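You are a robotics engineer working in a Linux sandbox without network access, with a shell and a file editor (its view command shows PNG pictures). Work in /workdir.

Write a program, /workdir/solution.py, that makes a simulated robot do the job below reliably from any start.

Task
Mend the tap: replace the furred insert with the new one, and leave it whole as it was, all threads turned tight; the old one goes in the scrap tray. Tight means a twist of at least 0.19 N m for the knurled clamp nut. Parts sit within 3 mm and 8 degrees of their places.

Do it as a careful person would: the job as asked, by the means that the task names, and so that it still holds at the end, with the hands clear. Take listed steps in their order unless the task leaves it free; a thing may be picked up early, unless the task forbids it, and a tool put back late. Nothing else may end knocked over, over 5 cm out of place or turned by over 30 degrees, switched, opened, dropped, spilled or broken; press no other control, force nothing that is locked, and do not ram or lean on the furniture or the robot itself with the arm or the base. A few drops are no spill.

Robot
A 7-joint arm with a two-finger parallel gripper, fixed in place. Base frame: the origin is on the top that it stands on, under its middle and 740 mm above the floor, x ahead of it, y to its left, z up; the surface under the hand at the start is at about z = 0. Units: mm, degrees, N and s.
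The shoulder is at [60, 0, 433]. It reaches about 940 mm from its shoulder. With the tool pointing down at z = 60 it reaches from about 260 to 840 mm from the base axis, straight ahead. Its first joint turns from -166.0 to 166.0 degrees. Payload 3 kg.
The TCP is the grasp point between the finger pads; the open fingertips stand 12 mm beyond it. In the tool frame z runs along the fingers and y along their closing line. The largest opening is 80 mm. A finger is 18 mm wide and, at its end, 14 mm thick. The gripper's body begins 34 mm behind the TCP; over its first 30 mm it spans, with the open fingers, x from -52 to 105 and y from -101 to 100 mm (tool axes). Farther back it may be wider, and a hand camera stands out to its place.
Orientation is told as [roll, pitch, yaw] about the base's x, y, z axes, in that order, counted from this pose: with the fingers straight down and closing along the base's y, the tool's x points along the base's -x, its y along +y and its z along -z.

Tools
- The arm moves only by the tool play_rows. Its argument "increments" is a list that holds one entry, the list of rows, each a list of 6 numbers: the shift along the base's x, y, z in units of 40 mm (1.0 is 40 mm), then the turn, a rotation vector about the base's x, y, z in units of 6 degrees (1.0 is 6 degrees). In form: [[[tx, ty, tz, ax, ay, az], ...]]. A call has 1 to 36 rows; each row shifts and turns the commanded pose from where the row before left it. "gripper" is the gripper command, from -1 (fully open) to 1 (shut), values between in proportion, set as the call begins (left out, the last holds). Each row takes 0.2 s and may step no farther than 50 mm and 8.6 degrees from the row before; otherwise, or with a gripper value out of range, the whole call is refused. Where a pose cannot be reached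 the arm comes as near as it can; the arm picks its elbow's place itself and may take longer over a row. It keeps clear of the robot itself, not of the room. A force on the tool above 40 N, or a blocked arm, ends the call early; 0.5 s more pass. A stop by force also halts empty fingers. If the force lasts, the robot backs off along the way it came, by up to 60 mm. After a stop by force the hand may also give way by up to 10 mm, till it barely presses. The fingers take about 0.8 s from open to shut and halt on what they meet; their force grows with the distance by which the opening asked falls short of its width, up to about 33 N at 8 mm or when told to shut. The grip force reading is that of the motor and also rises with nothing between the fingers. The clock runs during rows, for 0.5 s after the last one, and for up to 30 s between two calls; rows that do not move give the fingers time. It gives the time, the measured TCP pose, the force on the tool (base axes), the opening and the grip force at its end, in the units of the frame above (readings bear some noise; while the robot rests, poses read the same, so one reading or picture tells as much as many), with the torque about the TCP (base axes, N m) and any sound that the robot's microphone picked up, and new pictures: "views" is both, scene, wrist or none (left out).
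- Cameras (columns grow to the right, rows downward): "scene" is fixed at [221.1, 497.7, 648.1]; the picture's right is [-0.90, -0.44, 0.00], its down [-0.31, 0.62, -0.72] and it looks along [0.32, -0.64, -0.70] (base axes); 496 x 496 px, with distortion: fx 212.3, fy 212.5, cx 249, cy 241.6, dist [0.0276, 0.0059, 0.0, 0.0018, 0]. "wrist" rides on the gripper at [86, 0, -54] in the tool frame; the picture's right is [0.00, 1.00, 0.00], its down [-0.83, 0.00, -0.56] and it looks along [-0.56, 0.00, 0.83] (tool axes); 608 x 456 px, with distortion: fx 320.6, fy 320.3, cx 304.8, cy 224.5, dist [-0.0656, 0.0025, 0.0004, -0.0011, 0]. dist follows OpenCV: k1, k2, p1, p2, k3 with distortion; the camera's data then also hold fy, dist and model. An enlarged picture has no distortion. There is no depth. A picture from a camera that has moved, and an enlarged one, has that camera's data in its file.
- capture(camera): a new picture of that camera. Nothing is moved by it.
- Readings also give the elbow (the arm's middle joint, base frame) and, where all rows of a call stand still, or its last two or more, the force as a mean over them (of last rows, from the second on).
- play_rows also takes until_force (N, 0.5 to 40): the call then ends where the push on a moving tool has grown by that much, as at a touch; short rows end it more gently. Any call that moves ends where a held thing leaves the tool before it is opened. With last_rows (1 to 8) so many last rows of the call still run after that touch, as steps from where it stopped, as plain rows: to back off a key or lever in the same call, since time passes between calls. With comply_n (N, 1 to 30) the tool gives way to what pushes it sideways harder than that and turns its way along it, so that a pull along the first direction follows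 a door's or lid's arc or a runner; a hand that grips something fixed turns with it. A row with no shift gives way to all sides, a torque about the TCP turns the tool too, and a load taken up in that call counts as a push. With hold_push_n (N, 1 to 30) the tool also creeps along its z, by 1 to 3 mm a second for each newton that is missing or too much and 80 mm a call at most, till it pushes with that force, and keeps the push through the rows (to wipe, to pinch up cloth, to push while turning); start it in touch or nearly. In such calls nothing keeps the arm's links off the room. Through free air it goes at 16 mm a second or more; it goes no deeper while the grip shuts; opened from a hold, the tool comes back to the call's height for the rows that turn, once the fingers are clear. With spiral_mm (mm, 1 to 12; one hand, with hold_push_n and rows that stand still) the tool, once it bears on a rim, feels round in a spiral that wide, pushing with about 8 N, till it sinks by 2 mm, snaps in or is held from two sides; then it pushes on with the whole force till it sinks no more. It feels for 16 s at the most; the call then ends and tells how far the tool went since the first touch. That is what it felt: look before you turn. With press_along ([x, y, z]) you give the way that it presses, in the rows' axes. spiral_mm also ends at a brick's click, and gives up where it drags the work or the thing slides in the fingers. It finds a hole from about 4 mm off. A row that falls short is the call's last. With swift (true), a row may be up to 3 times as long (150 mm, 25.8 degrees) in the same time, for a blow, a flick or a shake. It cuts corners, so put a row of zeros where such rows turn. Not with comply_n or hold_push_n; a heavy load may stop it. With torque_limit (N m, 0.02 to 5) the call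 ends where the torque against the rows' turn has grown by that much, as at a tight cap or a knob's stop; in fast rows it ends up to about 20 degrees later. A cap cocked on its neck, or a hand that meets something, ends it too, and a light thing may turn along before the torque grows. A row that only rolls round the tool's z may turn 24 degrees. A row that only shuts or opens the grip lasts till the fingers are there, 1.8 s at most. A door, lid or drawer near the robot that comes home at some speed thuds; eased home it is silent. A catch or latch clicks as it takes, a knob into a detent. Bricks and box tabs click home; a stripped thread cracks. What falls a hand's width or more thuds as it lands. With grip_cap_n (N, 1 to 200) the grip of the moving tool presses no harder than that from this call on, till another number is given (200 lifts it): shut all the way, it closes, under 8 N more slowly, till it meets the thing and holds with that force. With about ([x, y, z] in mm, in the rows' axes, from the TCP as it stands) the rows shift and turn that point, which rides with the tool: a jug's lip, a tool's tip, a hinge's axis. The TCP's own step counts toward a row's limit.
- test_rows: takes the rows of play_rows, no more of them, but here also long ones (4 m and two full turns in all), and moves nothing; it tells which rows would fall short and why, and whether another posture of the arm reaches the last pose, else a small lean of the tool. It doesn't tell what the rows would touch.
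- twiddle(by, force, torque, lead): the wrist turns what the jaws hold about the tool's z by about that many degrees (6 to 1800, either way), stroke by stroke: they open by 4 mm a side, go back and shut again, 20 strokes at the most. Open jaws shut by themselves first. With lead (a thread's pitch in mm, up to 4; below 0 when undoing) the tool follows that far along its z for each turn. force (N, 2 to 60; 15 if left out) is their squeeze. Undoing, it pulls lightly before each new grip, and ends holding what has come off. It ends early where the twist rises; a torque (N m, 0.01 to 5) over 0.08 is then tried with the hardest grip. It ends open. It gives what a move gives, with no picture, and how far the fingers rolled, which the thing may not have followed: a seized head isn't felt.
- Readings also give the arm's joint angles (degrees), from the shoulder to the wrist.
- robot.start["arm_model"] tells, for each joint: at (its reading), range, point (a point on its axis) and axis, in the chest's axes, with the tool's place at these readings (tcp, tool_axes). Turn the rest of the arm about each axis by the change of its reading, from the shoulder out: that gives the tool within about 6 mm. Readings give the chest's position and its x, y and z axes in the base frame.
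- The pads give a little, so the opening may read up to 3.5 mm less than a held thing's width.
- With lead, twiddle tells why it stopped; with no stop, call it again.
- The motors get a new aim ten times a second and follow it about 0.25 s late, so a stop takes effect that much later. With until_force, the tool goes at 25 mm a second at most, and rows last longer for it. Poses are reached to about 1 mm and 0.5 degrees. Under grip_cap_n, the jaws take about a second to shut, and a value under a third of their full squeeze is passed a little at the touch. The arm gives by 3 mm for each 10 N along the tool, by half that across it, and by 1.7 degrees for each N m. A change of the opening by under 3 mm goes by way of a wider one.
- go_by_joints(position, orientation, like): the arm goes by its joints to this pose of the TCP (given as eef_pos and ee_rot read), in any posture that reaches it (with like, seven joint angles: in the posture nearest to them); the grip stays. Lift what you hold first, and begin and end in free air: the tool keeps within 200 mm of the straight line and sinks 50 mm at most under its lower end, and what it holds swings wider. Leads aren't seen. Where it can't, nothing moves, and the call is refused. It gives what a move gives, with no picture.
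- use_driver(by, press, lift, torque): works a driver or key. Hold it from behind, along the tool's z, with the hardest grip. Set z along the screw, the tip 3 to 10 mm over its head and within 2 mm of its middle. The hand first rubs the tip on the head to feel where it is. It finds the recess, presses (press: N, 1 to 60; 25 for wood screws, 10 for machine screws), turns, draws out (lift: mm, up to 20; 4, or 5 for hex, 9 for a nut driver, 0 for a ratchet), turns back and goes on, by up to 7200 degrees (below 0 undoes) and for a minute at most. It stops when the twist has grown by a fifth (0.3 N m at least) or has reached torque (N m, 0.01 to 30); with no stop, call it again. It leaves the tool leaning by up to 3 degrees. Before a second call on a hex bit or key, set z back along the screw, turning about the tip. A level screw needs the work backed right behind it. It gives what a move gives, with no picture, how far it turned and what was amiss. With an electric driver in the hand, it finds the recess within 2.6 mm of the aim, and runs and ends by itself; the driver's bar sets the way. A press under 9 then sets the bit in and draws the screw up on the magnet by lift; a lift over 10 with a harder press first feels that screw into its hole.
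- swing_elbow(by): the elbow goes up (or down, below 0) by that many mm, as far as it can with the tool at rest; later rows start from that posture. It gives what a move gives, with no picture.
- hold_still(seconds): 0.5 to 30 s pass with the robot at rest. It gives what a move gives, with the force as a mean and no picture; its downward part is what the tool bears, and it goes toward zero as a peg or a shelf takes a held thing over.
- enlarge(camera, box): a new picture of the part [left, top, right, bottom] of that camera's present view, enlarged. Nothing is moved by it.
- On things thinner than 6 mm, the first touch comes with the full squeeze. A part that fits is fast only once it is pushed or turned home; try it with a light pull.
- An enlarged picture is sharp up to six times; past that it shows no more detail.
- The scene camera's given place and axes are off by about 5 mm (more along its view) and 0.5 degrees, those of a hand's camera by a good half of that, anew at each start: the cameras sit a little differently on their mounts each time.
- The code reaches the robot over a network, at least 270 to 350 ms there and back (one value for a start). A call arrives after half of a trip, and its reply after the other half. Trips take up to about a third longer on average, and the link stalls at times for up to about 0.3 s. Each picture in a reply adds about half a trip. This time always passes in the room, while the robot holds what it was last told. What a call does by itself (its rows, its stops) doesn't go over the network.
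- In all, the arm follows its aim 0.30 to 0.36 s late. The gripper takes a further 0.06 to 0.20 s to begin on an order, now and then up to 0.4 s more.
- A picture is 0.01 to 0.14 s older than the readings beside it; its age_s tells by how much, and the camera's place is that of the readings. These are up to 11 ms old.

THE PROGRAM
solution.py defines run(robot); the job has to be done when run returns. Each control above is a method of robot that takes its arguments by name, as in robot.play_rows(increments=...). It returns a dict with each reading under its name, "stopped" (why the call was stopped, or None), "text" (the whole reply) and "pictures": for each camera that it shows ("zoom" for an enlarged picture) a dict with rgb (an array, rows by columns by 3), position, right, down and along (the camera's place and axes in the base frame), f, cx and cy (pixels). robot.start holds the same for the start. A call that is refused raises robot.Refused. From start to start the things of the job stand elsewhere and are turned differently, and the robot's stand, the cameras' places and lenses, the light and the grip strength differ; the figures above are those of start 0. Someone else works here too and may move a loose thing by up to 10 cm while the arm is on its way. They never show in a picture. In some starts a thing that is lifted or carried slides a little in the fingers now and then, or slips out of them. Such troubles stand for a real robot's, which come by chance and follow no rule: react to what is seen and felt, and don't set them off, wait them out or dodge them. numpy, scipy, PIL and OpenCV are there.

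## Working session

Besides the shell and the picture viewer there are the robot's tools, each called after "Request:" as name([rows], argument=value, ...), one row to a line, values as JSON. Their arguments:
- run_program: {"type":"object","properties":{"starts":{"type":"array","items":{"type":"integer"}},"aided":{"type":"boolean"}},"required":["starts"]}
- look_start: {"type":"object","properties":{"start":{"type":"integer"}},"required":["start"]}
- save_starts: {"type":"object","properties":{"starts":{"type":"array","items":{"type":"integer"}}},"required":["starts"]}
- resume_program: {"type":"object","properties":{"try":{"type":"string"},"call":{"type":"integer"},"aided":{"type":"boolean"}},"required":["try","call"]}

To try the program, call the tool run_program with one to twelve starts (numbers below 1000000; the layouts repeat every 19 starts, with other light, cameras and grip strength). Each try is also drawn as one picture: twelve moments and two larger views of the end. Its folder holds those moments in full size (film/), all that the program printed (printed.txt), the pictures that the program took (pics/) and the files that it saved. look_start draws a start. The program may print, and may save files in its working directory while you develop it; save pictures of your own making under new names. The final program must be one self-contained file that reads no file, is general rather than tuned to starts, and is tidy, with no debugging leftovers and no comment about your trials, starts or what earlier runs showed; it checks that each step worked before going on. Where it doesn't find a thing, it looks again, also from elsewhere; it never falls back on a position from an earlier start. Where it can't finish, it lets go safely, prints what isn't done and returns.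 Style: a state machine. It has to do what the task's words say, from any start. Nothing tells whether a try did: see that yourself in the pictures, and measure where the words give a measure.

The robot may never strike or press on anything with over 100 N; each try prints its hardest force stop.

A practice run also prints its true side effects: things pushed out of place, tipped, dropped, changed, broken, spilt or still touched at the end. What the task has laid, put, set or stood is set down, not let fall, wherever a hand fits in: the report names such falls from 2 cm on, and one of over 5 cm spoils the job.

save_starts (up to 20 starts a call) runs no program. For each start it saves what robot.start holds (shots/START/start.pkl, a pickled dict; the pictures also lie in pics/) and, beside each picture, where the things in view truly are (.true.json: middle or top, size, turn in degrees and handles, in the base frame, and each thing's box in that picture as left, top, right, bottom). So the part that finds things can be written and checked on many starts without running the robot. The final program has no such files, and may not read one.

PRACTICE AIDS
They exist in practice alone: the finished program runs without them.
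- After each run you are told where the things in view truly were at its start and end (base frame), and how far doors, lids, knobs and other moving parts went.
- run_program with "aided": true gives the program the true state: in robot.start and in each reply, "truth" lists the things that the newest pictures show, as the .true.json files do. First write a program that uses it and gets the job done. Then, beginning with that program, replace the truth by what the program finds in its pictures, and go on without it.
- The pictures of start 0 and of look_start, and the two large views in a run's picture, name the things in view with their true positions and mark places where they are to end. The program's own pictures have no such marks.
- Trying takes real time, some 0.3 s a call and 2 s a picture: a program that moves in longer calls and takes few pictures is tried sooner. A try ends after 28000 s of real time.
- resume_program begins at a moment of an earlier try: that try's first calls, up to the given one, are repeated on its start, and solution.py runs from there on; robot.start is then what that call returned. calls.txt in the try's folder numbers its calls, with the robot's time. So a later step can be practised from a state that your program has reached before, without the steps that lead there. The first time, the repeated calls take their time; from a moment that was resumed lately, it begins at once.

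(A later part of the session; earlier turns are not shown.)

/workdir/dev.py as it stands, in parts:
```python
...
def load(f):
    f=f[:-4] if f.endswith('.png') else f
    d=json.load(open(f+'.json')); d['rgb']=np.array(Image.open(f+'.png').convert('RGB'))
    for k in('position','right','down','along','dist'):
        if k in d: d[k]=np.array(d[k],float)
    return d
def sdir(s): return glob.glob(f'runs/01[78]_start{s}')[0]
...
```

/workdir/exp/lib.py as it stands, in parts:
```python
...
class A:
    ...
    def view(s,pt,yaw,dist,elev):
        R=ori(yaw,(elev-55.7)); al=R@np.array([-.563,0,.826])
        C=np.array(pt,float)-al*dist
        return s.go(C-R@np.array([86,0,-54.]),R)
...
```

View /workdir/pics/m.png

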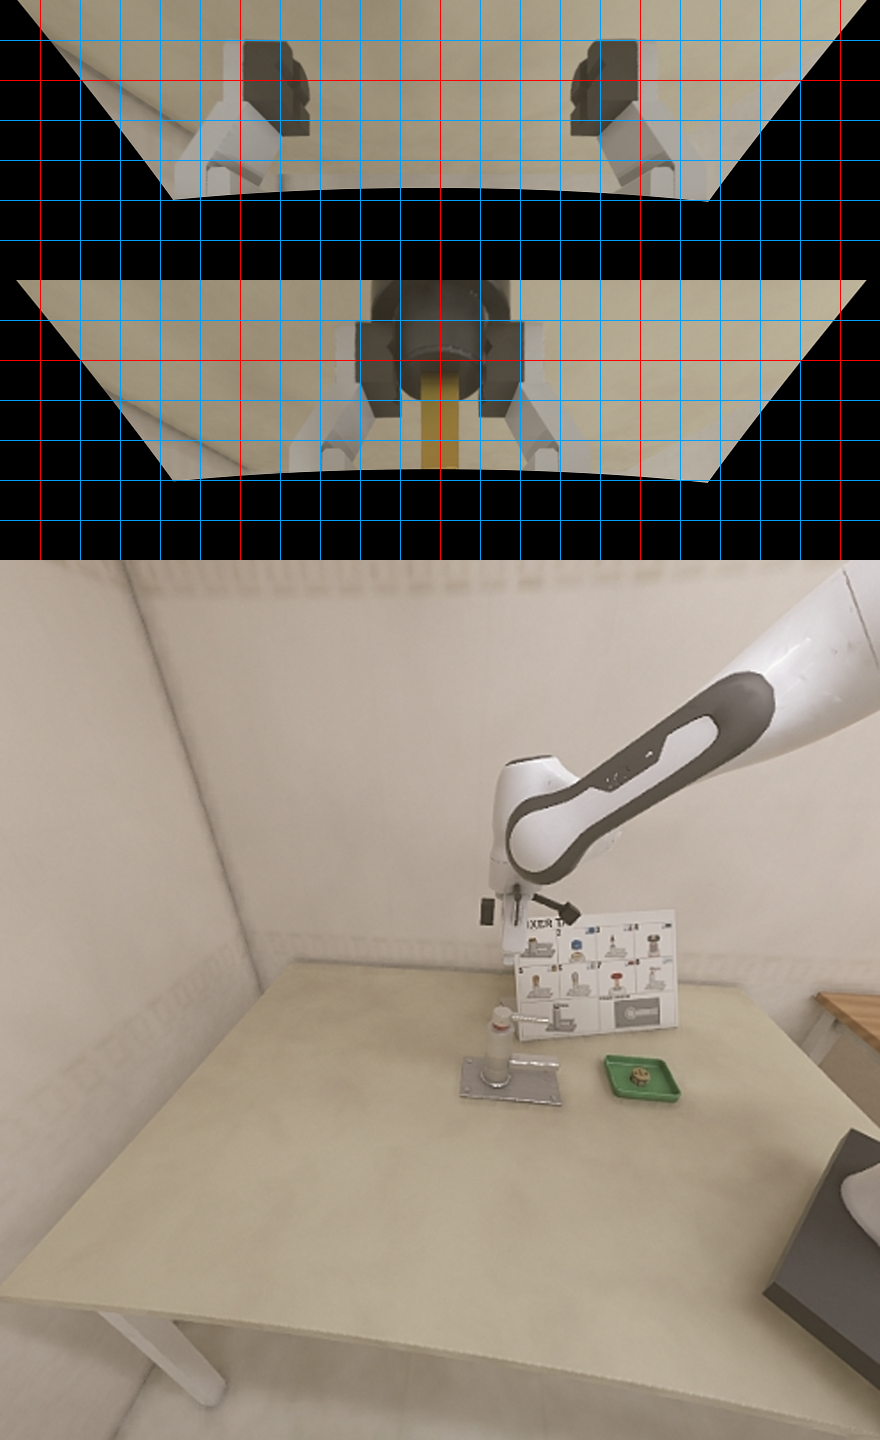

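```bash
cd /workdir && python - <<'E'
from dev import *
from scipy.spatial.transform import Rotation as Rot
import glob
for f in sorted(glob.glob('runs/019_start29/0[0-5]*.png'))[8:44]:
    p=load(f); R=Rot.from_euler('xyz',p['rot'],degrees=True).as_matrix()@np.diag([-1.,1,-1]); T=np.array(p['eef'])
    print(f[17:],np.round(R.T@(p['position']-T),2),np.round(R.T@p['along'],4),np.round(R.T@p['right'],4),p['f'],p['cx'],p['cy'],p['rgb'].shape[:2],p.get('age_s'))
for s in (20,21,22,23): 
    p=load(f'runs/019_start{s}/000_s0'); R=Rot.from_euler('xyz',p['rot'],degrees=True).as_matrix()@np.diag([-1.,1,-1]); T=np.array(p['eef']); print(p['f'],p['fy'],p['cx'],p['cy'],p['dist'],np.round(R.T@(p['position']-T),2),np.round(R.T@p['along'],4))
E
python - <<'E'
import sys; sys.path.insert(0,'/workdir')
import os; os.chdir('/workdir')
from dev import *
for s in range(19):
    t=load(sdir(s)+'/u3')['truth']; T=np.array(t['tap shroud']['centre'][:2]); a=np.radians(t['tap shroud']['yaw']); R=np.array([[np.cos(a),np.sin(a)],[-np.sin(a),np.cos(a)]])
    f=lambda n:R@(np.array(t[n].get('centre',t[n].get('top'))[:2])-T)
    b=np.radians(t['leaflet']['yaw'])-a; Rl=np.array([[np.cos(b),np.sin(b)],[-np.sin(b),np.cos(b)]])
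    d=lambda q:np.linalg.norm(np.maximum(np.abs(Rl@(q-f('leaflet')))-[210,96.5],0))
    r=lambda n:np.hypot(*(np.array(t[n].get('centre',t[n].get('top'))[:2])-[60,0]))
    print(s,'base',np.round(R@([60,0]-T)),'tray',np.round(f('scrap tray')),round(r('scrap tray')),'new',np.round(f('new insert')),round(r('new insert')),'leaf',np.round(f('leaflet')),round(np.degrees(b)),'dist tap/tray/new',round(d(np.zeros(2))),round(d(f('scrap tray'))),round(d(f('new insert'))),'tray-new',round(np.linalg.norm(f('scrap tray')-f('new insert'))))
E
```

```text
008_u0.png [ 85.9    0.24 -53.5 ] [-0.5607  0.0024  0.8281] [ 0.0018  1.     -0.0017] 320.6 304.8 224.5 (456, 608) 0.045
009_u1.png [ 86.22   0.15 -53.3 ] [-5.635e-01  2.000e-04  8.261e-01] [-0.0043  1.0001 -0.0032] 320.6 304.8 224.5 (456, 608) 0.022
010_u2.png [ 86.19   0.39 -52.85] [-5.635e-01 -5.000e-04  8.262e-01] [-1.6e-03  1.0e+00 -4.0e-04] 320.6 304.8 224.5 (456, 608) 0.039
011_u3.png [ 86.42   0.64 -53.2 ] [-0.5623 -0.0034  0.827 ] [-0.0034  1.      0.0019] 320.6 304.8 224.5 (456, 608) 0.04
012_lever_pre.png [ 86.41  -0.39 -53.5 ] [-0.5627  0.004   0.8267] [ 0.0031  1.0001 -0.0027] 320.6 304.8 224.5 (456, 608) 0.019
013_lever_prez.png [ 86.41  -0.53 -53.5 ] [-0.5628  0.0041  0.8266] [ 0.0034  1.     -0.0025] 369.8 304.5 216.9 (454, 608) 0.037
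014_lever_at.png [ 86.13  -0.28 -53.3 ] [-0.5626  0.002   0.8267] [ 0.0018  1.     -0.001 ] 320.6 304.8 224.5 (456, 608) 0.029
015_lever_held.png [ 86.48  -0.31 -53.3 ] [-0.5636  0.0031  0.8261] [ 0.0021  1.0001 -0.0023] 320.6 304.8 224.5 (456, 608) 0.019
016_lever_heldz.png [ 86.48  -0.31 -53.3 ] [-0.5636  0.0031  0.8261] [ 0.0021  1.0001 -0.0023] 285.8 303.1 218.9 (454, 608) 0.038
017_lever_lifted.png [ 86.2   -0.77 -53.3 ] [-0.5638  0.0009  0.8259] [ 2.e-04  1.e+00 -8.e-04] 320.6 304.8 224.5 (456, 608) 0.038
018_lever_liftedz.png [ 86.2   -0.77 -53.3 ] [-5.640e-01  6.000e-04  8.258e-01] [-0.e+00  1.e+00 -7.e-04] 285.8 303.1 218.9 (454, 608) 0.019
019_lever_over.png [ 86.98  -0.21 -52.86] [-0.5633  0.0019  0.8264] [ 0.0017  1.     -0.0011] 320.6 304.8 224.5 (456, 608) 0.015
020_lever_overz.png [ 87.05  -0.28 -52.86] [-0.563   0.002   0.8265] [ 0.002   1.     -0.0011] 285.8 303.1 218.9 (454, 608) 0.04
021_lever_parked.png [ 8.608e+01  6.000e-02 -5.340e+01] [-0.5632  0.0017  0.8263] [ 2.1e-03  1.0e+00 -8.0e-04] 320.6 304.8 224.5 (456, 608) 0.037
022_lever_parkedz.png [ 8.615e+01 -1.000e-02 -5.320e+01] [-0.5632  0.0019  0.8264] [ 2.1e-03  1.0e+00 -9.0e-04] 367.0 299.7 217.0 (454, 608) 0.015
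023_r0.png [ 85.79   0.46 -53.35] [-0.5613  0.0033  0.8276] [ 4.7e-03  1.0e+00 -9.0e-04] 320.6 304.8 224.5 (456, 608) 0.037
024_rz0.png [ 85.45   0.57 -53.25] [-0.5613  0.0033  0.8276] [ 5.e-03  1.e+00 -7.e-04] 993.8 317.2 246.1 (454, 608) 0.018
025_r1.png [ 86.53   0.42 -52.35] [-0.5648  0.002   0.8252] [-0.0034  1.     -0.0048] 320.6 304.8 224.5 (456, 608) 0.043
026_rz1.png [ 86.6    0.54 -52.25] [-0.5648  0.0014  0.8252] [-0.0045  1.0001 -0.0049] 986.2 306.1 266.3 (454, 608) 0.038
027_r2.png [ 85.96  -0.8  -53.05] [-0.5633  0.0023  0.8263] [ 3.600e-03  9.999e-01 -2.000e-04] 320.6 304.8 224.5 (456, 608) 0.025
028_rz2.png [ 86.02  -0.68 -53.25] [-0.5633  0.0018  0.8263] [ 0.003   0.9999 -0.    ] 988.5 301.3 258.5 (454, 608) 0.046
029_r3.png [ 86.04   0.52 -53.  ] [-0.5621 -0.0033  0.8272] [-0.0021  1.      0.0026] 320.6 304.8 224.5 (456, 608) 0.044
030_rz3.png [ 86.04   0.52 -53.  ] [-0.5619 -0.0037  0.8272] [-0.0028  1.      0.0026] 1000.1 302.9 257.3 (454, 608) 0.015
031_ring_pre.png [ 86.39  -0.15 -53.45] [-0.563   0.0033  0.8264] [ 0.0028  1.     -0.0021] 320.6 304.8 224.5 (456, 608) 0.02
032_ring_prez.png [ 86.31  -0.22 -53.45] [-0.563   0.0036  0.8264] [ 0.0034  1.     -0.0021] 1076.4 306.4 235.7 (454, 608) 0.045
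033_ring_at.png [ 86.24  -0.42 -53.35] [-0.5628  0.0031  0.8266] [ 0.0022  1.     -0.0023] 320.6 304.8 224.5 (456, 608) 0.026
034_ring_held.png [ 86.17  -0.49 -53.35] [-0.5627  0.0031  0.8266] [ 0.0022  1.     -0.0023] 320.6 304.8 224.5 (456, 608) 0.024
035_ring_heldz.png [ 86.17  -0.49 -53.35] [-0.5627  0.0031  0.8266] [ 0.0022  1.     -0.0023] 602.6 304.5 2.9 (454, 608) 0.023
036_ring_lifted.png [ 86.1   -0.42 -53.15] [-0.5632  0.003   0.8264] [ 0.0022  1.     -0.0021] 320.6 304.8 224.5 (456, 608) 0.029
037_ring_liftedz.png [ 86.17  -0.35 -53.05] [-0.563   0.003   0.8264] [ 0.0022  1.     -0.0021] 602.6 304.5 2.9 (454, 608) 0.017
038_ring_over.png [ 86.27  -0.37 -52.7 ] [-0.5639  0.0024  0.8258] [ 0.0011  1.     -0.002 ] 320.6 304.8 224.5 (456, 608) 0.032
039_ring_overz.png [ 86.27  -0.37 -52.8 ] [-0.5638  0.0023  0.8259] [ 0.0011  1.     -0.0019] 602.3 303.5 2.9 (454, 608) 0.027
040_ring_parked.png [ 86.03  -0.14 -53.55] [-0.5623  0.0009  0.8269] [ 1.e-03  1.e+00 -5.e-04] 320.6 304.8 224.5 (456, 608) 0.029
041_ring_parkedz.png [ 86.03  -0.14 -53.55] [-0.5623  0.0009  0.827 ] [ 1.e-03  1.e+00 -4.e-04] 1076.4 302.8 225.4 (454, 608) 0.018
042_shroud_pre.png [ 86.41   0.14 -53.2 ] [-0.5639  0.0011  0.8258] [ 7.e-04  1.e+00 -7.e-04] 320.6 304.8 224.5 (456, 608) 0.039
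043_shroud_prez.png [ 86.41   0.14 -53.3 ] [-0.564   0.001   0.8258] [ 8.0000e-04  1.0001e+00 -6.0000e-04] 833.0 301.5 292.6 (454, 608) 0.037
320.6 320.3 304.8 224.5 [-0.0656  0.0025  0.0004 -0.0011  0.    ] [ 85.83  -0.25 -53.3 ] [-0.5627  0.0009  0.8267]
320.6 320.3 304.8 224.5 [-0.0656  0.0025  0.0004 -0.0011  0.    ] [ 86.24  -0.43 -53.35] [-0.5617  0.0023  0.8273]
320.6 320.3 304.8 224.5 [-0.0656  0.0025  0.0004 -0.0011  0.    ] [ 86.24   0.33 -53.15] [-5.638e-01 -2.000e-04  8.259e-01]
320.6 320.3 304.8 224.5 [-0.0656  0.0025  0.0004 -0.0011  0.    ] [ 86.55  -0.37 -53.25] [-0.5628  0.0009  0.8266]
0 base [-438.   80.] tray [ 204. -177.] 691 new [258.  23.] 698 leaf [276. 194.] -8 dist tap/tray/new 139 280 75 tray-new 207
1 base [ 578. -121.] tray [ 275. -170.] 307 new [ 115. -188.] 468 leaf [205. 269.] -9 dist tap/tray/new 201 326 369 tray-new 161
2 base [510. -78.] tray [310.  30.] 227 new [ 235. -155.] 286 leaf [243. 230.] -3 dist tap/tray/new 147 100 288 tray-new 200
3 base [-438.  -21.] tray [310.  30.] 749 new [ 274. -147.] 723 leaf [264. 261.] 18 dist tap/tray/new 140 138 295 tray-new 180Traceback (most recent call last):
  File "<stdin>", line 7, in <module>
KeyError: 'leaflet'
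```

```bash
mkdir -p /workdir/src && cd /workdir && cat > src/a_geometry.py <<'E'
"""Mends a mixer tap: strips it, swaps the furred insert and builds it up again.

Units are mm, degrees, N and s. Poses are 4 x 4 matrices in the base frame.
"""
import math

import cv2
import numpy as np
from numpy.linalg import inv, norm
from scipy import ndimage
from scipy.spatial.transform import Rotation


# ---------------------------------------------------------------- geometry

def pose(place=(0, 0, 0), yaw=0.0, pitch=0.0, roll=0.0):
    matrix = np.eye(4)
    matrix[:3, :3] = Rotation.from_euler("xyz", [roll, pitch, yaw], degrees=True).as_matrix()
    matrix[:len(place), 3] = place
    return matrix


def nudge(change):
    """The pose made of a shift and a rotation vector in degrees."""
    matrix = pose(change[:3])
    matrix[:3, :3] = Rotation.from_rotvec(change[3:], degrees=True).as_matrix()
    return matrix


def apply(matrix, points):
    return np.asarray(points, float) @ matrix[:3, :3].T + matrix[:3, 3]


def wrap(angle, period=360.0):
    return (angle + period / 2) % period - period / 2


def yaw_of(matrix):
    return math.degrees(math.atan2(matrix[1, 0], matrix[0, 0]))


def tilt_of(matrix):
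    return math.degrees(math.acos(np.clip(matrix[2, 2], -1, 1)))


def heading(angle):
    return np.array([math.cos(math.radians(angle)), math.sin(math.radians(angle))])


def circle(radius, z, x=0.0, y=0.0):
    """Points of a level circle, each with its tangent."""
    a = np.linspace(0, 2 * np.pi, int(np.clip(3 * radius, 12, 64)), endpoint=False)
    c, s = np.cos(a), np.sin(a)
    return np.c_[x + radius * c, y + radius * s, z + 0 * a, -s, c, 0 * a]


def line(start, end):
    """Points of a straight edge, each with its tangent."""
    start, end = np.array(start, float), np.array(end, float)
    length = norm(end - start)
    share = np.linspace(0, 1, int(np.clip(length / 2, 5, 40)) + 2)[1:-1, None]
    return np.hstack([start + share * (end - start), 0 * share + (end - start) / length])


def rectangle(x0, x1, y, z, corner=0.0):
    """The four sides of a level rectangle, without its rounded corners."""
    return [line((x0 + corner, -y, z), (x1 - corner, -y, z)),
            line((x1, corner - y, z), (x1, y - corner, z)),
            line((x1 - corner, y, z), (x0 + corner, y, z)),
            line((x0, y - corner, z), (x0, corner - y, z))]


class Shape:
    """A thing's look: its sharp edges, and the solids that may hide them.

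    drums are (radius, bottom, top) about the z axis, blocks (x0, x1, half width, bottom, top).
    """

    def __init__(self, edges=(), drums=(), blocks=()):
        self.edges, self.drums, self.blocks = list(edges), list(drums), list(blocks)

    def __add__(self, other):
        return Shape(self.edges + other.edges, self.drums + other.drums,
                     self.blocks + other.blocks)

    def raised(self, z):
        return Shape([edge + [0, 0, z, 0, 0, 0] for edge in self.edges],
                     [(r, z0 + z, z1 + z) for r, z0, z1 in self.drums],
                     [(x0, x1, y, z0 + z, z1 + z) for x0, x1, y, z0, z1 in self.blocks])

    def bare(self):
        """The solids alone."""
        return Shape([], self.drums, self.blocks)

    def seen_from(self, eye):
        """The edge points that can be seen from a place, with their tangents."""
        edges = np.vstack(self.edges)
        return edges[~self.hides(edges[:, :3], eye)]

    def hides(self, points, eye, skin=0.4):
        ray = eye - points
        ray[np.abs(ray) < 1e-6] = 1e-6

        def span(axis, low, high):
            ends = (np.array([[low + skin], [high - skin]]) - points[:, axis]) / ray[:, axis]
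            return ends.min(0), ends.max(0)

        def crossed(*spans):
            enter, leave = zip(*spans)
            return np.maximum(np.max(enter, 0), 0) < np.minimum(np.min(leave, 0), 1)

        hidden = np.zeros(len(points), bool)
        flat = (ray[:, :2] ** 2).sum(1)
        nearest = -(points[:, :2] * ray[:, :2]).sum(1) / flat
        miss = ((points[:, :2] + nearest[:, None] * ray[:, :2]) ** 2).sum(1)
        for radius, z0, z1 in self.drums:
            half = np.sqrt(np.maximum((radius - skin) ** 2 - miss, 0) / flat)
            hidden |= crossed((nearest - half, nearest + half), span(2, z0, z1))
        for x0, x1, y, z0, z1 in self.blocks:
            hidden |= crossed(span(0, x0, x1), span(1, -y, y), span(2, z0, z1))
        return hidden
E
cat > src/c_vision.py <<'E'


# ---------------------------------------------------------------- vision

class Camera:
    """The hand camera: where it rides on the tool, and the error found in that."""

    def __init__(self, picture, tool):
        self.mount = inv(tool) @ self.stated(picture)
        self.lens = picture
        self.error = np.zeros(6)
        self.knowledge = np.diag(np.array([2.0, 2.0, 3.0, 0.35, 0.35, 0.35]) ** -2)

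    @staticmethod
    def stated(picture):
        matrix = pose(picture["position"])
        matrix[:3, :3] = np.transpose([picture["right"], picture["down"], picture["along"]])
        return matrix


def to_pixels(picture, points):
    """Projects points that are given in the camera's own axes."""
    depth = np.maximum(points[..., 2], 1e-3)
    x, y = (np.clip(points[..., i] / depth, -2, 2) for i in (0, 1))
    k1, k2, p1, p2, k3 = picture.get("dist", np.zeros(5))
    r = x * x + y * y
    gain = 1 + r * (k1 + r * (k2 + r * k3))
    x, y = (x * gain + 2 * p1 * x * y + p2 * (r + 2 * x * x),
            y * gain + 2 * p2 * x * y + p1 * (r + 2 * y * y))
    return np.stack([picture["cx"] + picture["f"] * x,
                     picture["cy"] + picture.get("fy", picture["f"]) * y], -1)


def sample(image, pixels, border=cv2.BORDER_CONSTANT):
    pixels = np.asarray(pixels, np.float32)
    return cv2.remap(image, pixels[..., 0], pixels[..., 1], cv2.INTER_LINEAR, borderMode=border)


def slopes(image):
    return [cv2.Scharr(image, cv2.CV_32F, dx, 1 - dx, scale=1 / 32) for dx in (1, 0)]


class View:
    """One picture of the hand camera, with the fingers masked out."""

    def __init__(self, camera, picture, opening):
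        self.camera, self.picture = camera, picture
        self.stated = camera.stated(picture)
        self.tool = self.stated @ inv(camera.mount)
        rgb = cv2.GaussianBlur(np.asarray(picture["rgb"], np.float32) / 255, (0, 0), 1.0)
        self.lab = cv2.cvtColor(rgb, cv2.COLOR_RGB2Lab)
        self.usable = np.zeros(rgb.shape[:2], np.uint8)
        self.usable[3:-3, 3:-3] = 1
        for side in (-1, 1):
            for profile in FINGER_PROFILES:
                corners = [(x, side * (opening / 2 + y), z) for y, z in profile for x in (-11, 11)]
                outline = self.project(apply(self.tool, corners)).round().astype(np.int32)
                cv2.fillConvexPoly(self.usable, cv2.convexHull(outline), 0)

    @property
    def frame(self):
        return self.stated @ nudge(self.camera.error)

    @property
    def eye(self):
        return self.frame[:3, 3]

    def project(self, points):
        return to_pixels(self.picture, apply(inv(self.frame), points))

    def shows(self, pixels):
        return sample(self.usable, pixels) > 0

    def edge_field(self, points):
        """Edges on a level grid of points: strength and doubled direction as a complex number."""
        pixels = self.project(points)
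        gx, gy = slopes(sample(self.lab, pixels, cv2.BORDER_REPLICATE))
        field = (gx * gx - gy * gy + 2j * gx * gy).sum(-1)
        size = np.sqrt(np.abs(field))
        shown = ndimage.binary_erosion(self.shows(pixels))
        return field / (size + 1e-6) / (size + 2.0) * shown

    def match(self, shape, placed, reach):
        """Pairs a shape's edge points with the picture's edges within reach (mm) of them.

        Gives the points, their pixels, the edge's normal there, a weight, and the pixels to a mm.
        """
        edges = shape.seen_from(apply(inv(placed), self.eye))
        points = apply(placed, edges[:, :3])
        pixels = self.project(points)
        keep = self.shows(pixels[None])[0] if len(edges) else np.zeros(0, bool)
        if keep.sum() < 3:
            return None
        edges, points, pixels = edges[keep], points[keep], pixels[keep]
        along = self.project(apply(placed, edges[:, :3] + 0.1 * edges[:, 3:])) - pixels
        along /= norm(along, axis=1, keepdims=True) + 1e-9
        across = along[:, ::-1] * [1, -1]
        scale = self.picture["f"] / norm(points - self.eye, axis=1)
        width = max(reach * np.median(scale), 2.0)
        steps = np.arange(-math.ceil(width) - 1, math.ceil(width) + 1.5)
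        probes = pixels[:, None] + steps[:, None] * across[:, None]
        gx, gy = (sample(g, probes) for g in slopes(self.lab))
        rise, drift = (norm(gx * d[:, None, :1] + gy * d[:, None, 1:], axis=2)
                       for d in (across, along))
        strength = np.maximum(rise - 2 * drift - 0.15, 0) * self.shows(probes)
        strength = strength / (strength + 1.0)
        before, middle, after = rise[:, :-2], rise[:, 1:-1], rise[:, 2:]
        merit = strength[:, 1:-1] * (middle >= before) * (middle > after)
        index = np.arange(len(edges)), (merit * np.exp(-(steps[1:-1] / width) ** 2)).argmax(1)
        bend = np.minimum(before + after - 2 * middle, -1e-6)[index]
        offset = steps[1:-1][index[1]] + np.clip((before - after)[index] / (2 * bend), -1, 1)
        return edges[:, :3], pixels + offset[:, None] * across, across, merit[index], scale


def search(shape, views, guess, half, cell, turns=(0,), count=1):
    """Tries a shape at every place of a square round a guess; gives the best poses."""
    eye = np.mean([view.eye for view in views], 0)
    edges = shape.seen_from(apply(inv(guess), eye if half < 200 else guess[:3, 3] + [0, 0, 2e3]))
    edges = edges[np.abs(edges[:, 3:] @ guess[2, :3]) < 0.5]
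    edges = edges[::max(1, len(edges) // 160)]
    arms, tangents = edges[:, :3] @ guess[:3, :3].T, edges[:, 3:] @ guess[:3, :3].T
    size = 2 * int(half / cell) + 1
    rim = int(norm(arms[:, :2], axis=1).max() / cell) + 2
    axis = (np.arange(size + 2 * rim) - size // 2 - rim) * cell
    gx, gy = np.meshgrid(axis, axis)
    levels = np.round(arms[:, 2] / cell).astype(int)
    fields = {}
    for level in set(levels):
        grid = np.dstack([gx, gy, 0 * gx + arms[levels == level, 2].mean()]) + guess[:3, 3]
        field = sum(view.edge_field(grid) for view in views)
        fields[level] = [cv2.GaussianBlur(part.astype(np.float32), (0, 0), 0.7)
                         for part in (field.real, field.imag)]
    best, best_turn = np.full((size, size), -np.inf), np.zeros((size, size))
    for turn in turns:
        spin = np.exp(1j * math.radians(turn))
        spots = (arms[:, 0] + 1j * arms[:, 1]) * spin / cell + rim * (1 + 1j)
        facings = -((tangents[:, 0] + 1j * tangents[:, 1]) * spin) ** 2
        score = np.zeros((size, size), np.float32)
        for spot, facing, level in zip(spots, facings, levels):
            i, j = round(spot.imag), round(spot.real)
            for part, share in zip(fields[level], (facing.real, facing.imag)):
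                score += np.float32(share) * part[i:i + size, j:j + size]
        best_turn[score > best] = turn
        best = np.maximum(best, score)
    peaks = np.argwhere(best == ndimage.maximum_filter(best, 7))
    found = []
    for i, j in sorted(peaks, key=lambda peak: -best[tuple(peak)])[:count]:
        placed = pose(yaw=best_turn[i, j]) @ guess
        placed[:3, 3] = guess[:3, 3] + [axis[j + rim], axis[i + rim], 0]
        found.append(placed)
    return found


def refine(shape, views, guess, freedom, reaches=(3, 2, 1.2, 0.8), calibrate=False):
    """Draws a pose onto the edges in the views; gives it and how well they agree (0 to 1).

    freedom holds how far the pose may be off: three shifts and three turns in its own axes.
    With calibrate, the camera's error is corrected as well.
    """
    camera = views[0].camera
    free = np.flatnonzero(np.r_[freedom, [calibrate] * 6])
    prior = np.zeros((12, 12))
    prior[:6, :6] = np.diag(np.maximum(freedom, 1e-3) ** -2.0)
    prior[6:, 6:] = camera.knowledge
    start = np.r_[np.zeros(6), camera.error]
    state, normal, agreement = start.copy(), prior, 0.0
    for reach in reaches:
        pairs = [(view, view.match(shape, guess @ nudge(state[:6]), reach)) for view in views]
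        pairs = [(view, *match) for view, match in pairs if match]
        if not pairs:
            break
        merit, scale = (np.concatenate([pair[i] for pair in pairs]) for i in (4, 5))

        def misses(x):
            placed, eye = guess @ nudge(x[:6]), nudge(x[6:])
            return np.concatenate([
                ((to_pixels(view.picture, apply(inv(view.stated @ eye) @ placed, points))
                  - pixels) * across).sum(1) for view, points, pixels, across, _, _ in pairs])

        miss = misses(state)
        jacobian = np.transpose([(misses(state + 0.01 * np.eye(12)[i]) - miss) / 0.01
                                 for i in free])
        noise = np.hypot(0.6, 0.25 * scale)
        step = np.zeros(len(free))
        for _ in range(6):
            left = miss + jacobian @ step
            spread = np.maximum(0.3 * reach * scale, 0.7)
            weight = merit / (1 + (left / spread) ** 2) ** 2 / noise ** 2 / 4
            normal = prior[np.ix_(free, free)] + jacobian.T @ (weight[:, None] * jacobian)
            pull = jacobian.T @ (weight * miss) + (prior @ (state - start))[free]
            step = -np.linalg.solve(normal, pull)
        state[free] += step
        camera.error = state[6:].copy()
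        agreement = np.mean((merit > 0.15) & (np.abs(left) < np.hypot(1.0, 0.5 * scale)))
    if calibrate and agreement:
        camera.knowledge = inv(inv(normal)[-6:, -6:])
    return guess @ nudge(state[:6]), agreement
E
cat > src/b_things.py <<'E'


# ---------------------------------------------------------------- the things

FINGER_PROFILES = [[(-1, 13), (16, 13), (16, -8), (-1, -8)],
                   [(3, -4), (16, -2), (30, -22), (30, -45), (13, -45), (10, -24)]]

PLATE = Shape(rectangle(-73, 131, 58.5, 8, 3)
              + [circle(5.5, 10, x, y) for x in (-59.5, 118) for y in (-45, 45)],
              drums=[(28, 8, 88)], blocks=[(0, 126, 13, 50, 70)])
SPOUT = Shape([line((30, -13, 67), (124, -13, 67)), line((124, 13, 67), (30, 13, 67)), line((126,-11,67),(126,11,67))])
LEVER = Shape([circle(18, 24.5), line((22, -8, 20), (90, -8, 20)), line((90, 8, 20), (22, 8, 20)), line((92, -7, 20), (92, 7, 20))],
              drums=[(19, 0, 24)], blocks=[(0, 92, 8, 10, 20)])
RING = Shape([circle(16, 8), circle(7.75, 8), circle(16.3, 0)], drums=[(16, 0, 8)])
STEM = Shape(rectangle(-5, 5, 5, 72, 0.5), blocks=[(-5, 5, 5, 46, 72)])
SHROUD = Shape([circle(13.5, 66), circle(28, 58), circle(28, 0)], drums=[(28, 0, 58), (20, 58, 65)])
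WHOLE = PLATE + SPOUT + Shape([circle(28,146)],drums=[(28,88,146)]) + (LEVER.raised(164.5))
E
cat > build.sh <<'E'
#!/bin/bash
cat src/[a-y]_*.py > mend.py
E
chmod +x build.sh; ./build.sh
cat > dv.py <<'E'
from mend import *
import dev,glob,json,time,os
from dev import grid
DOWN=pose(pitch=180)
def toolof(p): r=p['rot']; return pose(p['eef'],r[2],r[1],r[0])@DOWN
def camera():
    p=dev.load('runs/019_start20/000_s0'); c=Camera(p,toolof(p))
    c.mount=pose((86.15,0,-53.5)); c.mount[:3,:3]=np.transpose([[0,1,0],[-.8264,0,-.5631],[-.5631,0,.8264]]); return c
def views(c,d,*pats):
    out=[]
    for pat in pats:
        for f in sorted(glob.glob(f'{d}/{pat}.png')+glob.glob(f'{d}/[0-9][0-9][0-9]_{pat}.png')):
            p=dev.load(f); v=View(c,p,p['w']); v.name=f; out.append(v)
    return out
def truetap(d):
    t=json.load(open(glob.glob(d+'/*u3.json')[0]))['truth']['tap shroud']; return pose(t['centre'][:2],t['yaw'])
def draw(v,shape,placed,reach=1.0,crop=True,k=1):
    im=cv2.resize(v.picture['rgb'],None,fx=k,fy=k,interpolation=cv2.INTER_CUBIC).copy()
    u=cv2.resize(v.usable,None,fx=k,fy=k); im[u==0]//=2
    e=shape.seen_from(apply(inv(placed),v.eye)); uv=v.project(apply(placed,e[:,:3]))
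    for a in (uv+.5)*k-.5: cv2.circle(im,(int(a[0]*8),int(a[1]*8)),8,(0,0,255),-1,cv2.LINE_AA,3)
    return im
DIRS=[dev.sdir(s) for s in range(19)]+sorted(glob.glob('runs/019_*'))
E
python - <<'E'
from dv import *
for d in DIRS:
    c=camera(); T=truetap(d); t0=time.time()
    vs=views(c,d,'s?'); g=pose(vs[0].tool[:2,3])
    cands=search(WHOLE,vs,g,560,5,np.arange(0,360,4),4); t1=time.time()
    out=[]
    for q in cands:
        q,a=refine(WHOLE,vs,q,[20,20,0,0,0,10],(10,6,4)); out.append((round(norm(q[:2,3]-T[:2,3])),round(wrap(yaw_of(q)-yaw_of(T))),round(a,2)))
    print(d,out,round(t1-t0,1),round(time.time()-t1,1))
E
```

```text
runs/017_start0 [(7, 0, np.float64(0.38)), (102, -174, np.float64(0.18)), (282, -5, np.float64(0.19)), (92, 164, np.float64(0.1))] 2.8 0.4
runs/017_start1 [(8, 3, np.float64(0.28)), (370, 103, np.float64(0.16)), (275, -76, np.float64(0.14)), (134, 180, np.float64(0.22))] 2.3 0.4
runs/017_start2 [(4, 0, np.float64(0.42)), (151, 179, np.float64(0.19)), (402, 94, np.float64(0.15)), (64, 180, np.float64(0.26))] 2.4 0.4
runs/017_start3 [(7, -2, np.float64(0.38)), (63, 179, np.float64(0.23)), (150, -180, np.float64(0.17)), (113, 178, np.float64(0.21))] 2.5 0.4
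runs/017_start4 [(3, 0, np.float64(0.46)), (111, 179, np.float64(0.22)), (75, -180, np.float64(0.2)), (257, 127, np.float64(0.12))] 2.3 0.5
runs/017_start5 [(4, 0, np.float64(0.4)), (101, 180, np.float64(0.23)), (56, 177, np.float64(0.23)), (146, -178, np.float64(0.17))] 2.5 0.4
runs/017_start6 [(0, 0, np.float64(0.29)), (137, -178, np.float64(0.14)), (111, -179, np.float64(0.18)), (364, -179, np.float64(0.13))] 2.4 0.4
runs/017_start7 [(2, -3, np.float64(0.35)), (167, 179, np.float64(0.16)), (150, -175, np.float64(0.12)), (109, -177, np.float64(0.19))] 2.5 0.5
runs/017_start8 [(7, 0, np.float64(0.45)), (231, -2, np.float64(0.1)), (381, -179, np.float64(0.18)), (400, -95, np.float64(0.1))] 2.4 0.4
runs/017_start9 [(2, 1, np.float64(0.46)), (147, 180, np.float64(0.19)), (73, 178, np.float64(0.22)), (342, 179, np.float64(0.14))] 2.4 0.4
runs/018_start10 [(6, 3, np.float64(0.41)), (185, 178, np.float64(0.08)), (495, 63, np.float64(0.07)), (124, 0, np.float64(0.12))] 2.6 0.4
runs/018_start11 [(6, 1, np.float64(0.38)), (138, 175, np.float64(0.19)), (127, 3, np.float64(0.17)), (163, -175, np.float64(0.22))] 2.5 0.4
runs/018_start12 [(3, 0, np.float64(0.48)), (377, -180, np.float64(0.17)), (289, 1, np.float64(0.13)), (385, -162, np.float64(0.12))] 2.5 0.5
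runs/018_start13 [(10, 0, np.float64(0.48)), (333, 0, np.float64(0.15)), (434, -179, np.float64(0.15)), (464, -180, np.float64(0.15))] 2.6 0.5
runs/018_start14 [(1, 0, np.float64(0.48)), (58, -180, np.float64(0.25)), (81, -180, np.float64(0.21)), (110, -180, np.float64(0.27))] 2.5 0.6
runs/018_start15 [(2, -1, np.float64(0.36)), (104, 177, np.float64(0.16)), (147, -179, np.float64(0.17)), (76, 180, np.float64(0.22))] 2.3 0.6
runs/018_start16 [(5, 1, np.float64(0.37)), (413, -176, np.float64(0.14)), (375, -179, np.float64(0.15)), (403, -174, np.float64(0.17))] 2.5 0.4
runs/018_start17 [(2, 1, np.float64(0.42)), (110, -179, np.float64(0.21)), (298, -167, np.float64(0.12)), (61, -180, np.float64(0.24))] 2.4 0.4
runs/018_start18 [(4, 0, np.float64(0.42)), (384, -85, np.float64(0.09)), (409, 92, np.float64(0.1)), (161, 177, np.float64(0.2))] 2.5 0.4
runs/019_start20 [(3, -3, np.float64(0.34)), (399, 170, np.float64(0.15)), (568, -142, np.float64(0.17)), (350, -10, np.float64(0.17))] 2.5 0.4
runs/019_start21 [(3, 2, np.float64(0.42)), (52, -1, np.float64(0.21)), (391, 91, np.float64(0.18)), (61, -180, np.float64(0.26))] 2.2 0.4
runs/019_start22 [(4, 0, np.float64(0.44)), (96, 180, np.float64(0.27)), (54, 180, np.float64(0.32)), (136, 180, np.float64(0.22))] 2.3 0.4
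runs/019_start23 [(3, 0, np.float64(0.44)), (333, -153, np.float64(0.05)), (553, 141, np.float64(0.07)), (156, -52, np.float64(0.11))] 2.2 0.4
runs/019_start24 [(3, 0, np.float64(0.45)), (150, -180, np.float64(0.22)), (86, -177, np.float64(0.1)), (453, 147, np.float64(0.1))] 2.3 0.4
runs/019_start25 [(11, 0, np.float64(0.41)), (379, -179, np.float64(0.24)), (431, -46, np.float64(0.08)), (132, 180, np.float64(0.18))] 2.4 0.4
runs/019_start26 [(3, 0, np.float64(0.43)), (142, 179, np.float64(0.22)), (89, 15, np.float64(0.09)), (64, -180, np.float64(0.23))] 2.5 0.4
runs/019_start27 [(4, 2, np.float64(0.31)), (242, -3, np.float64(0.11)), (374, -179, np.float64(0.21)), (391, -90, np.float64(0.13))] 2.5 0.4
runs/019_start28 [(5, 1, np.float64(0.43)), (97, -179, np.float64(0.26)), (61, -179, np.float64(0.29)), (131, -179, np.float64(0.12))] 2.2 0.4
runs/019_start29 [(2, 0, np.float64(0.48)), (144, 180, np.float64(0.2)), (60, 8, np.float64(0.11)), (65, 178, np.float64(0.2))] 2.3 0.5
runs/019_start30 [(2, 0, np.float64(0.53)), (56, 180, np.float64(0.35)), (77, 179, np.float64(0.19)), (235, -91, np.float64(0.11))] 2.5 0.4
runs/019_start31 [(5, 1, np.float64(0.37)), (373, -180, np.float64(0.09)), (147, -178, np.float64(0.11)), (114, -180, np.float64(0.15))] 2.3 0.4
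```

```bash
cd /workdir && python - <<'E'
from dv import *
np.set_printoptions(precision=2,suppress=True)
ims=[]
for d in (DIRS[3],DIRS[13],DIRS[8]):
    c=camera(); T=truetap(d)
    vs=views(c,d,'t?','u?','z?')
    M=PLATE+WHOLE.bare()
    q,a=refine(M,vs,T,[20,20,0,0,0,10],(8,5,3,2,1.2),True)
    print(d,q[:2,3]-T[:2,3],wrap(yaw_of(q)-yaw_of(T)),a,c.error,np.sqrt(np.diag(inv(c.knowledge))))
    ims+=[draw(v,WHOLE,q) for v in vs[5:6]+vs[-2:]]
grid(ims,3)
E
```

```text
runs/017_start3 [ 0.77 -0.44] 0.0036773356930552836 0.7184952978056426 [ 0.68  2.85  1.95 -0.1   0.38  0.22] [0.59 0.35 0.24 0.06 0.19 0.28]
runs/018_start13 [-0.12 -0.72] 0.41040606239238286 0.7405541561712846 [-1.19  0.2  -1.23 -0.1   0.22  0.24] [0.62 0.33 0.24 0.06 0.19 0.28]
runs/017_start8 [ 0.62 -0.34] -0.10063452369871584 0.7594458438287154 [1.24 3.46 1.45 0.2  0.16 0.05] [0.57 0.32 0.22 0.05 0.19 0.28]
```

View /workdir/pics/m.png

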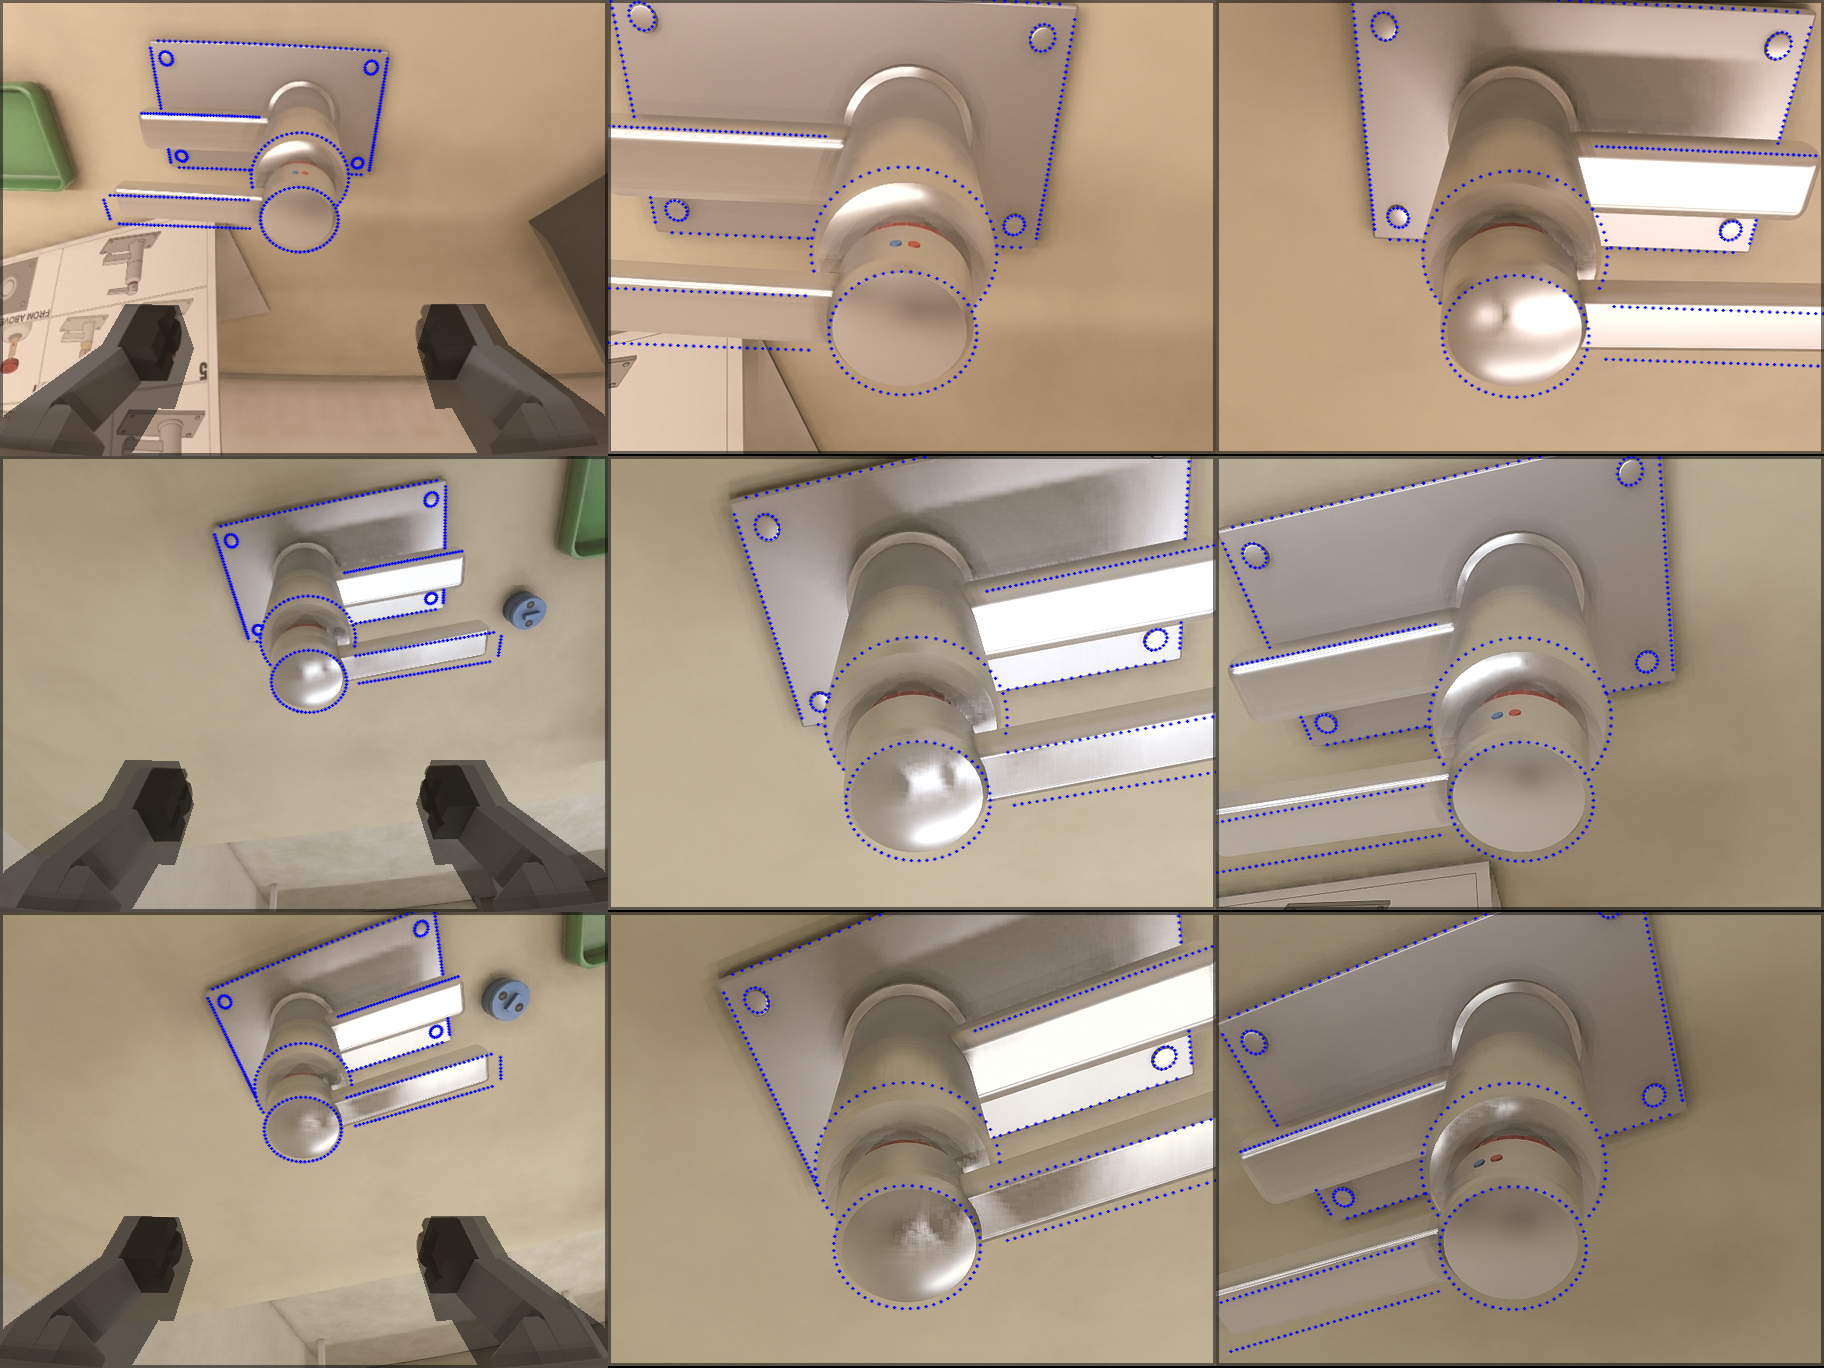

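```bash
cd /workdir && cat >> dv.py <<'E'
np.set_printoptions(precision=2,suppress=True,linewidth=160)
def tomo(items,rs,zs,kind='round',span=None,occ=None):
    """items: (view,pose). mean edge strength for circles (r,z) or lines"""
    Rr,Z=np.meshgrid(rs,zs); acc=np.zeros(Rr.shape); cnt=np.zeros(Rr.shape)
    for v,q in items:
        G=slopes(v.lab); eye=apply(inv(q),v.eye)
        for t in (np.linspace(0,2*np.pi,36,endpoint=False) if kind=='round' else np.linspace(*span,10)):
            if kind=='round': P=np.dstack([Rr*np.cos(t),Rr*np.sin(t),Z]); tan=np.array([-np.sin(t),np.cos(t),0])
            elif kind=='x': P=np.dstack([t+0*Z,Rr,Z]); tan=np.array([1,0,0])
            else: P=np.dstack([Rr,t+0*Z,Z]); tan=np.array([0,1,0])
            uv=v.project(apply(q,P)); al=v.project(apply(q,P+.1*tan))-uv; al/=norm(al,axis=2,keepdims=True)+1e-9
            gx,gy=(sample(g,uv) for g in G)
            rise=norm(gx*al[...,1:]-gy*al[...,:1],axis=2); dr=norm(gx*al[...,:1]+gy*al[...,1:],axis=2)
            s=np.maximum(rise-3*dr-.1,0); s=s/(s+2.5); ok=v.shows(uv)
            acc+=s*ok; cnt+=ok
    return acc/np.maximum(cnt,cnt.max()*.3)
def tomoimg(A,rs,zs,title='',k=None):
    st=rs[1]-rs[0]; k=k or max(1,int(round(12*st)))
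    im=cv2.applyColorMap((np.clip(A/A.max(),0,1)*255).astype(np.uint8)[::-1],cv2.COLORMAP_INFERNO)[...,::-1]
    im=cv2.resize(im,None,fx=k,fy=k,interpolation=cv2.INTER_LINEAR).copy()
    pk=np.argwhere((A==ndimage.maximum_filter(A,int(2.5/st)|1))&(A>.42*A.max()))
    pk=sorted(pk,key=lambda p:-A[tuple(p)])[:14]
    for i,j in pk:
        c=(int((j+.5)*k),int((len(zs)-1-i+.5)*k)); cv2.circle(im,c,4,(0,255,255),1); cv2.putText(im,'%.1f,%.1f'%(rs[j],zs[i]),(c[0]+5,c[1]),0,.38,(0,255,0),1)
    cv2.putText(im,title,(4,14),0,.5,(255,255,255),1)
    print(title,[(round(float(rs[j]),2),round(float(zs[i]),2),round(float(A[i,j]),2)) for i,j in pk])
    return im
def calib(d,extra=()):
    c=camera(); T=truetap(d); vs=views(c,d,'s?','t?','u?',*extra)
    q,a=refine(PLATE+WHOLE.bare(),vs,T,[20,20,0,0,0,10],(8,5,3,2,1.2),True)
    return c,q,a
E
python - <<'E'
from dv import *
P=[];U=[];Rg=[]
for d in DIRS[19:]:
    c,q,a=calib(d,['r?','rz?'])
    print(d,q[:2,3]-truetap(d)[:2,3],round(wrap(yaw_of(q)-yaw_of(truetap(d))),2),round(a,2),c.error)
    U+=[(v,q) for v in views(c,d,'u?','lever_prez','lever_at')]
    P+=[(v,q) for v in views(c,d,'u?','r?','nut_tap','seat','old_pre')]
    Rg+=[(v,q) for v in views(c,d,'rz?','shroud_prez','shroud_heldz','ring_heldz')]
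ar=lambda a,b,s=.25:np.arange(a,b,s)
ims=[]
for title,it,rs,zs,kind,span in [('plate y',P,ar(50,68),ar(-5,18),'x',(-60,120)),('plate -y',P,ar(-68,-50),ar(-5,18),'x',(-60,120)),('plate x0',P,ar(-82,-65),ar(-5,18),'y',(-50,50)),('plate x1',P,ar(122,140),ar(-5,18),'y',(-50,50)),
  ('flange',P,ar(22,40),ar(0,23),'round',0),('spout',P,ar(-18,18),ar(42,78),'x',(45,115)),('spout end',P,ar(112,135),ar(42,78),'y',(-8,8)),('shroud',Rg,ar(3,33),ar(138,172),'round',0)]:
    ims.append(tomoimg(tomo(it,rs,zs,kind,span),rs,zs,title))
grid(ims,4)
E
```

```text
runs/019_start20 [-0.26  1.27] 0.17 0.7 [ 0.8  -2.71  5.25  0.35  0.18 -0.29]
runs/019_start21 [-0.62  0.24] -0.61 0.67 [ 0.23 -0.93 -0.63  0.09 -0.53  0.69]
runs/019_start22 [1.27 0.7 ] 0.08 0.7 [ 0.85  2.06  4.31 -0.15  0.02 -0.11]
runs/019_start23 [-0.73  0.66] 0.18 0.68 [ 0.74 -0.45  4.87  0.25 -0.25  0.11]
runs/019_start24 [0.33 0.05] -0.35 0.69 [ 0.91  0.2   6.94 -0.08 -0.07  0.45]
runs/019_start25 [-0.09  1.05] 0.39 0.67 [ 0.38  2.56 -0.59  0.08  0.15 -0.16]
runs/019_start26 [-0.49 -0.89] -0.33 0.68 [-0.5   0.78  2.46  0.18 -0.04  0.86]
runs/019_start27 [-0.45 -0.56] -0.32 0.69 [ 0.04 -1.74  1.85  0.28 -0.01  0.3 ]
runs/019_start28 [ 1.06 -0.11] 0.24 0.68 [ 0.46  0.86  5.41 -0.23 -0.12  0.2 ]
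runs/019_start29 [-0.49 -0.11] -0.57 0.68 [ 0.78 -0.49  3.33  0.01 -0.28  0.62]
runs/019_start30 [-0.56  0.81] -0.16 0.68 [-0.13  0.19 -0.52 -0.05 -0.08 -0.07]
runs/019_start31 [-0.89  0.14] 0.39 0.67 [-2.23 -1.66  1.78 -0.05  0.23 -0.54]
plate y [(58.25, 7.25, 0.38), (62.25, 8.25, 0.3), (61.5, -1.75, 0.27)]
plate -y [(-58.5, 6.0, 0.52)]
plate x0 [(-73.25, 8.0, 0.39), (-77.0, -5.0, 0.27), (-77.5, 2.75, 0.26), (-77.5, 9.75, 0.25)]
plate x1 [(132.0, 6.75, 0.27)]
flange [(31.5, 12.25, 0.22), (27.5, 15.0, 0.16)]
spout [(-12.75, 67.25, 0.56), (-10.5, 72.75, 0.52), (-11.75, 76.25, 0.49), (-10.25, 58.75, 0.36), (-0.25, 42.0, 0.34), (10.75, 76.75, 0.32), (-16.25, 58.25, 0.32), (16.5, 62.75, 0.28), (15.0, 67.5, 0.28), (8.75, 69.25, 0.25)]
spout end [(125.25, 67.25, 0.34), (120.75, 71.75, 0.33)]
shroud [(8.25, 162.25, 0.13), (16.0, 162.0, 0.12), (25.0, 150.0, 0.11), (13.75, 151.25, 0.1), (12.25, 169.25, 0.05)]
```

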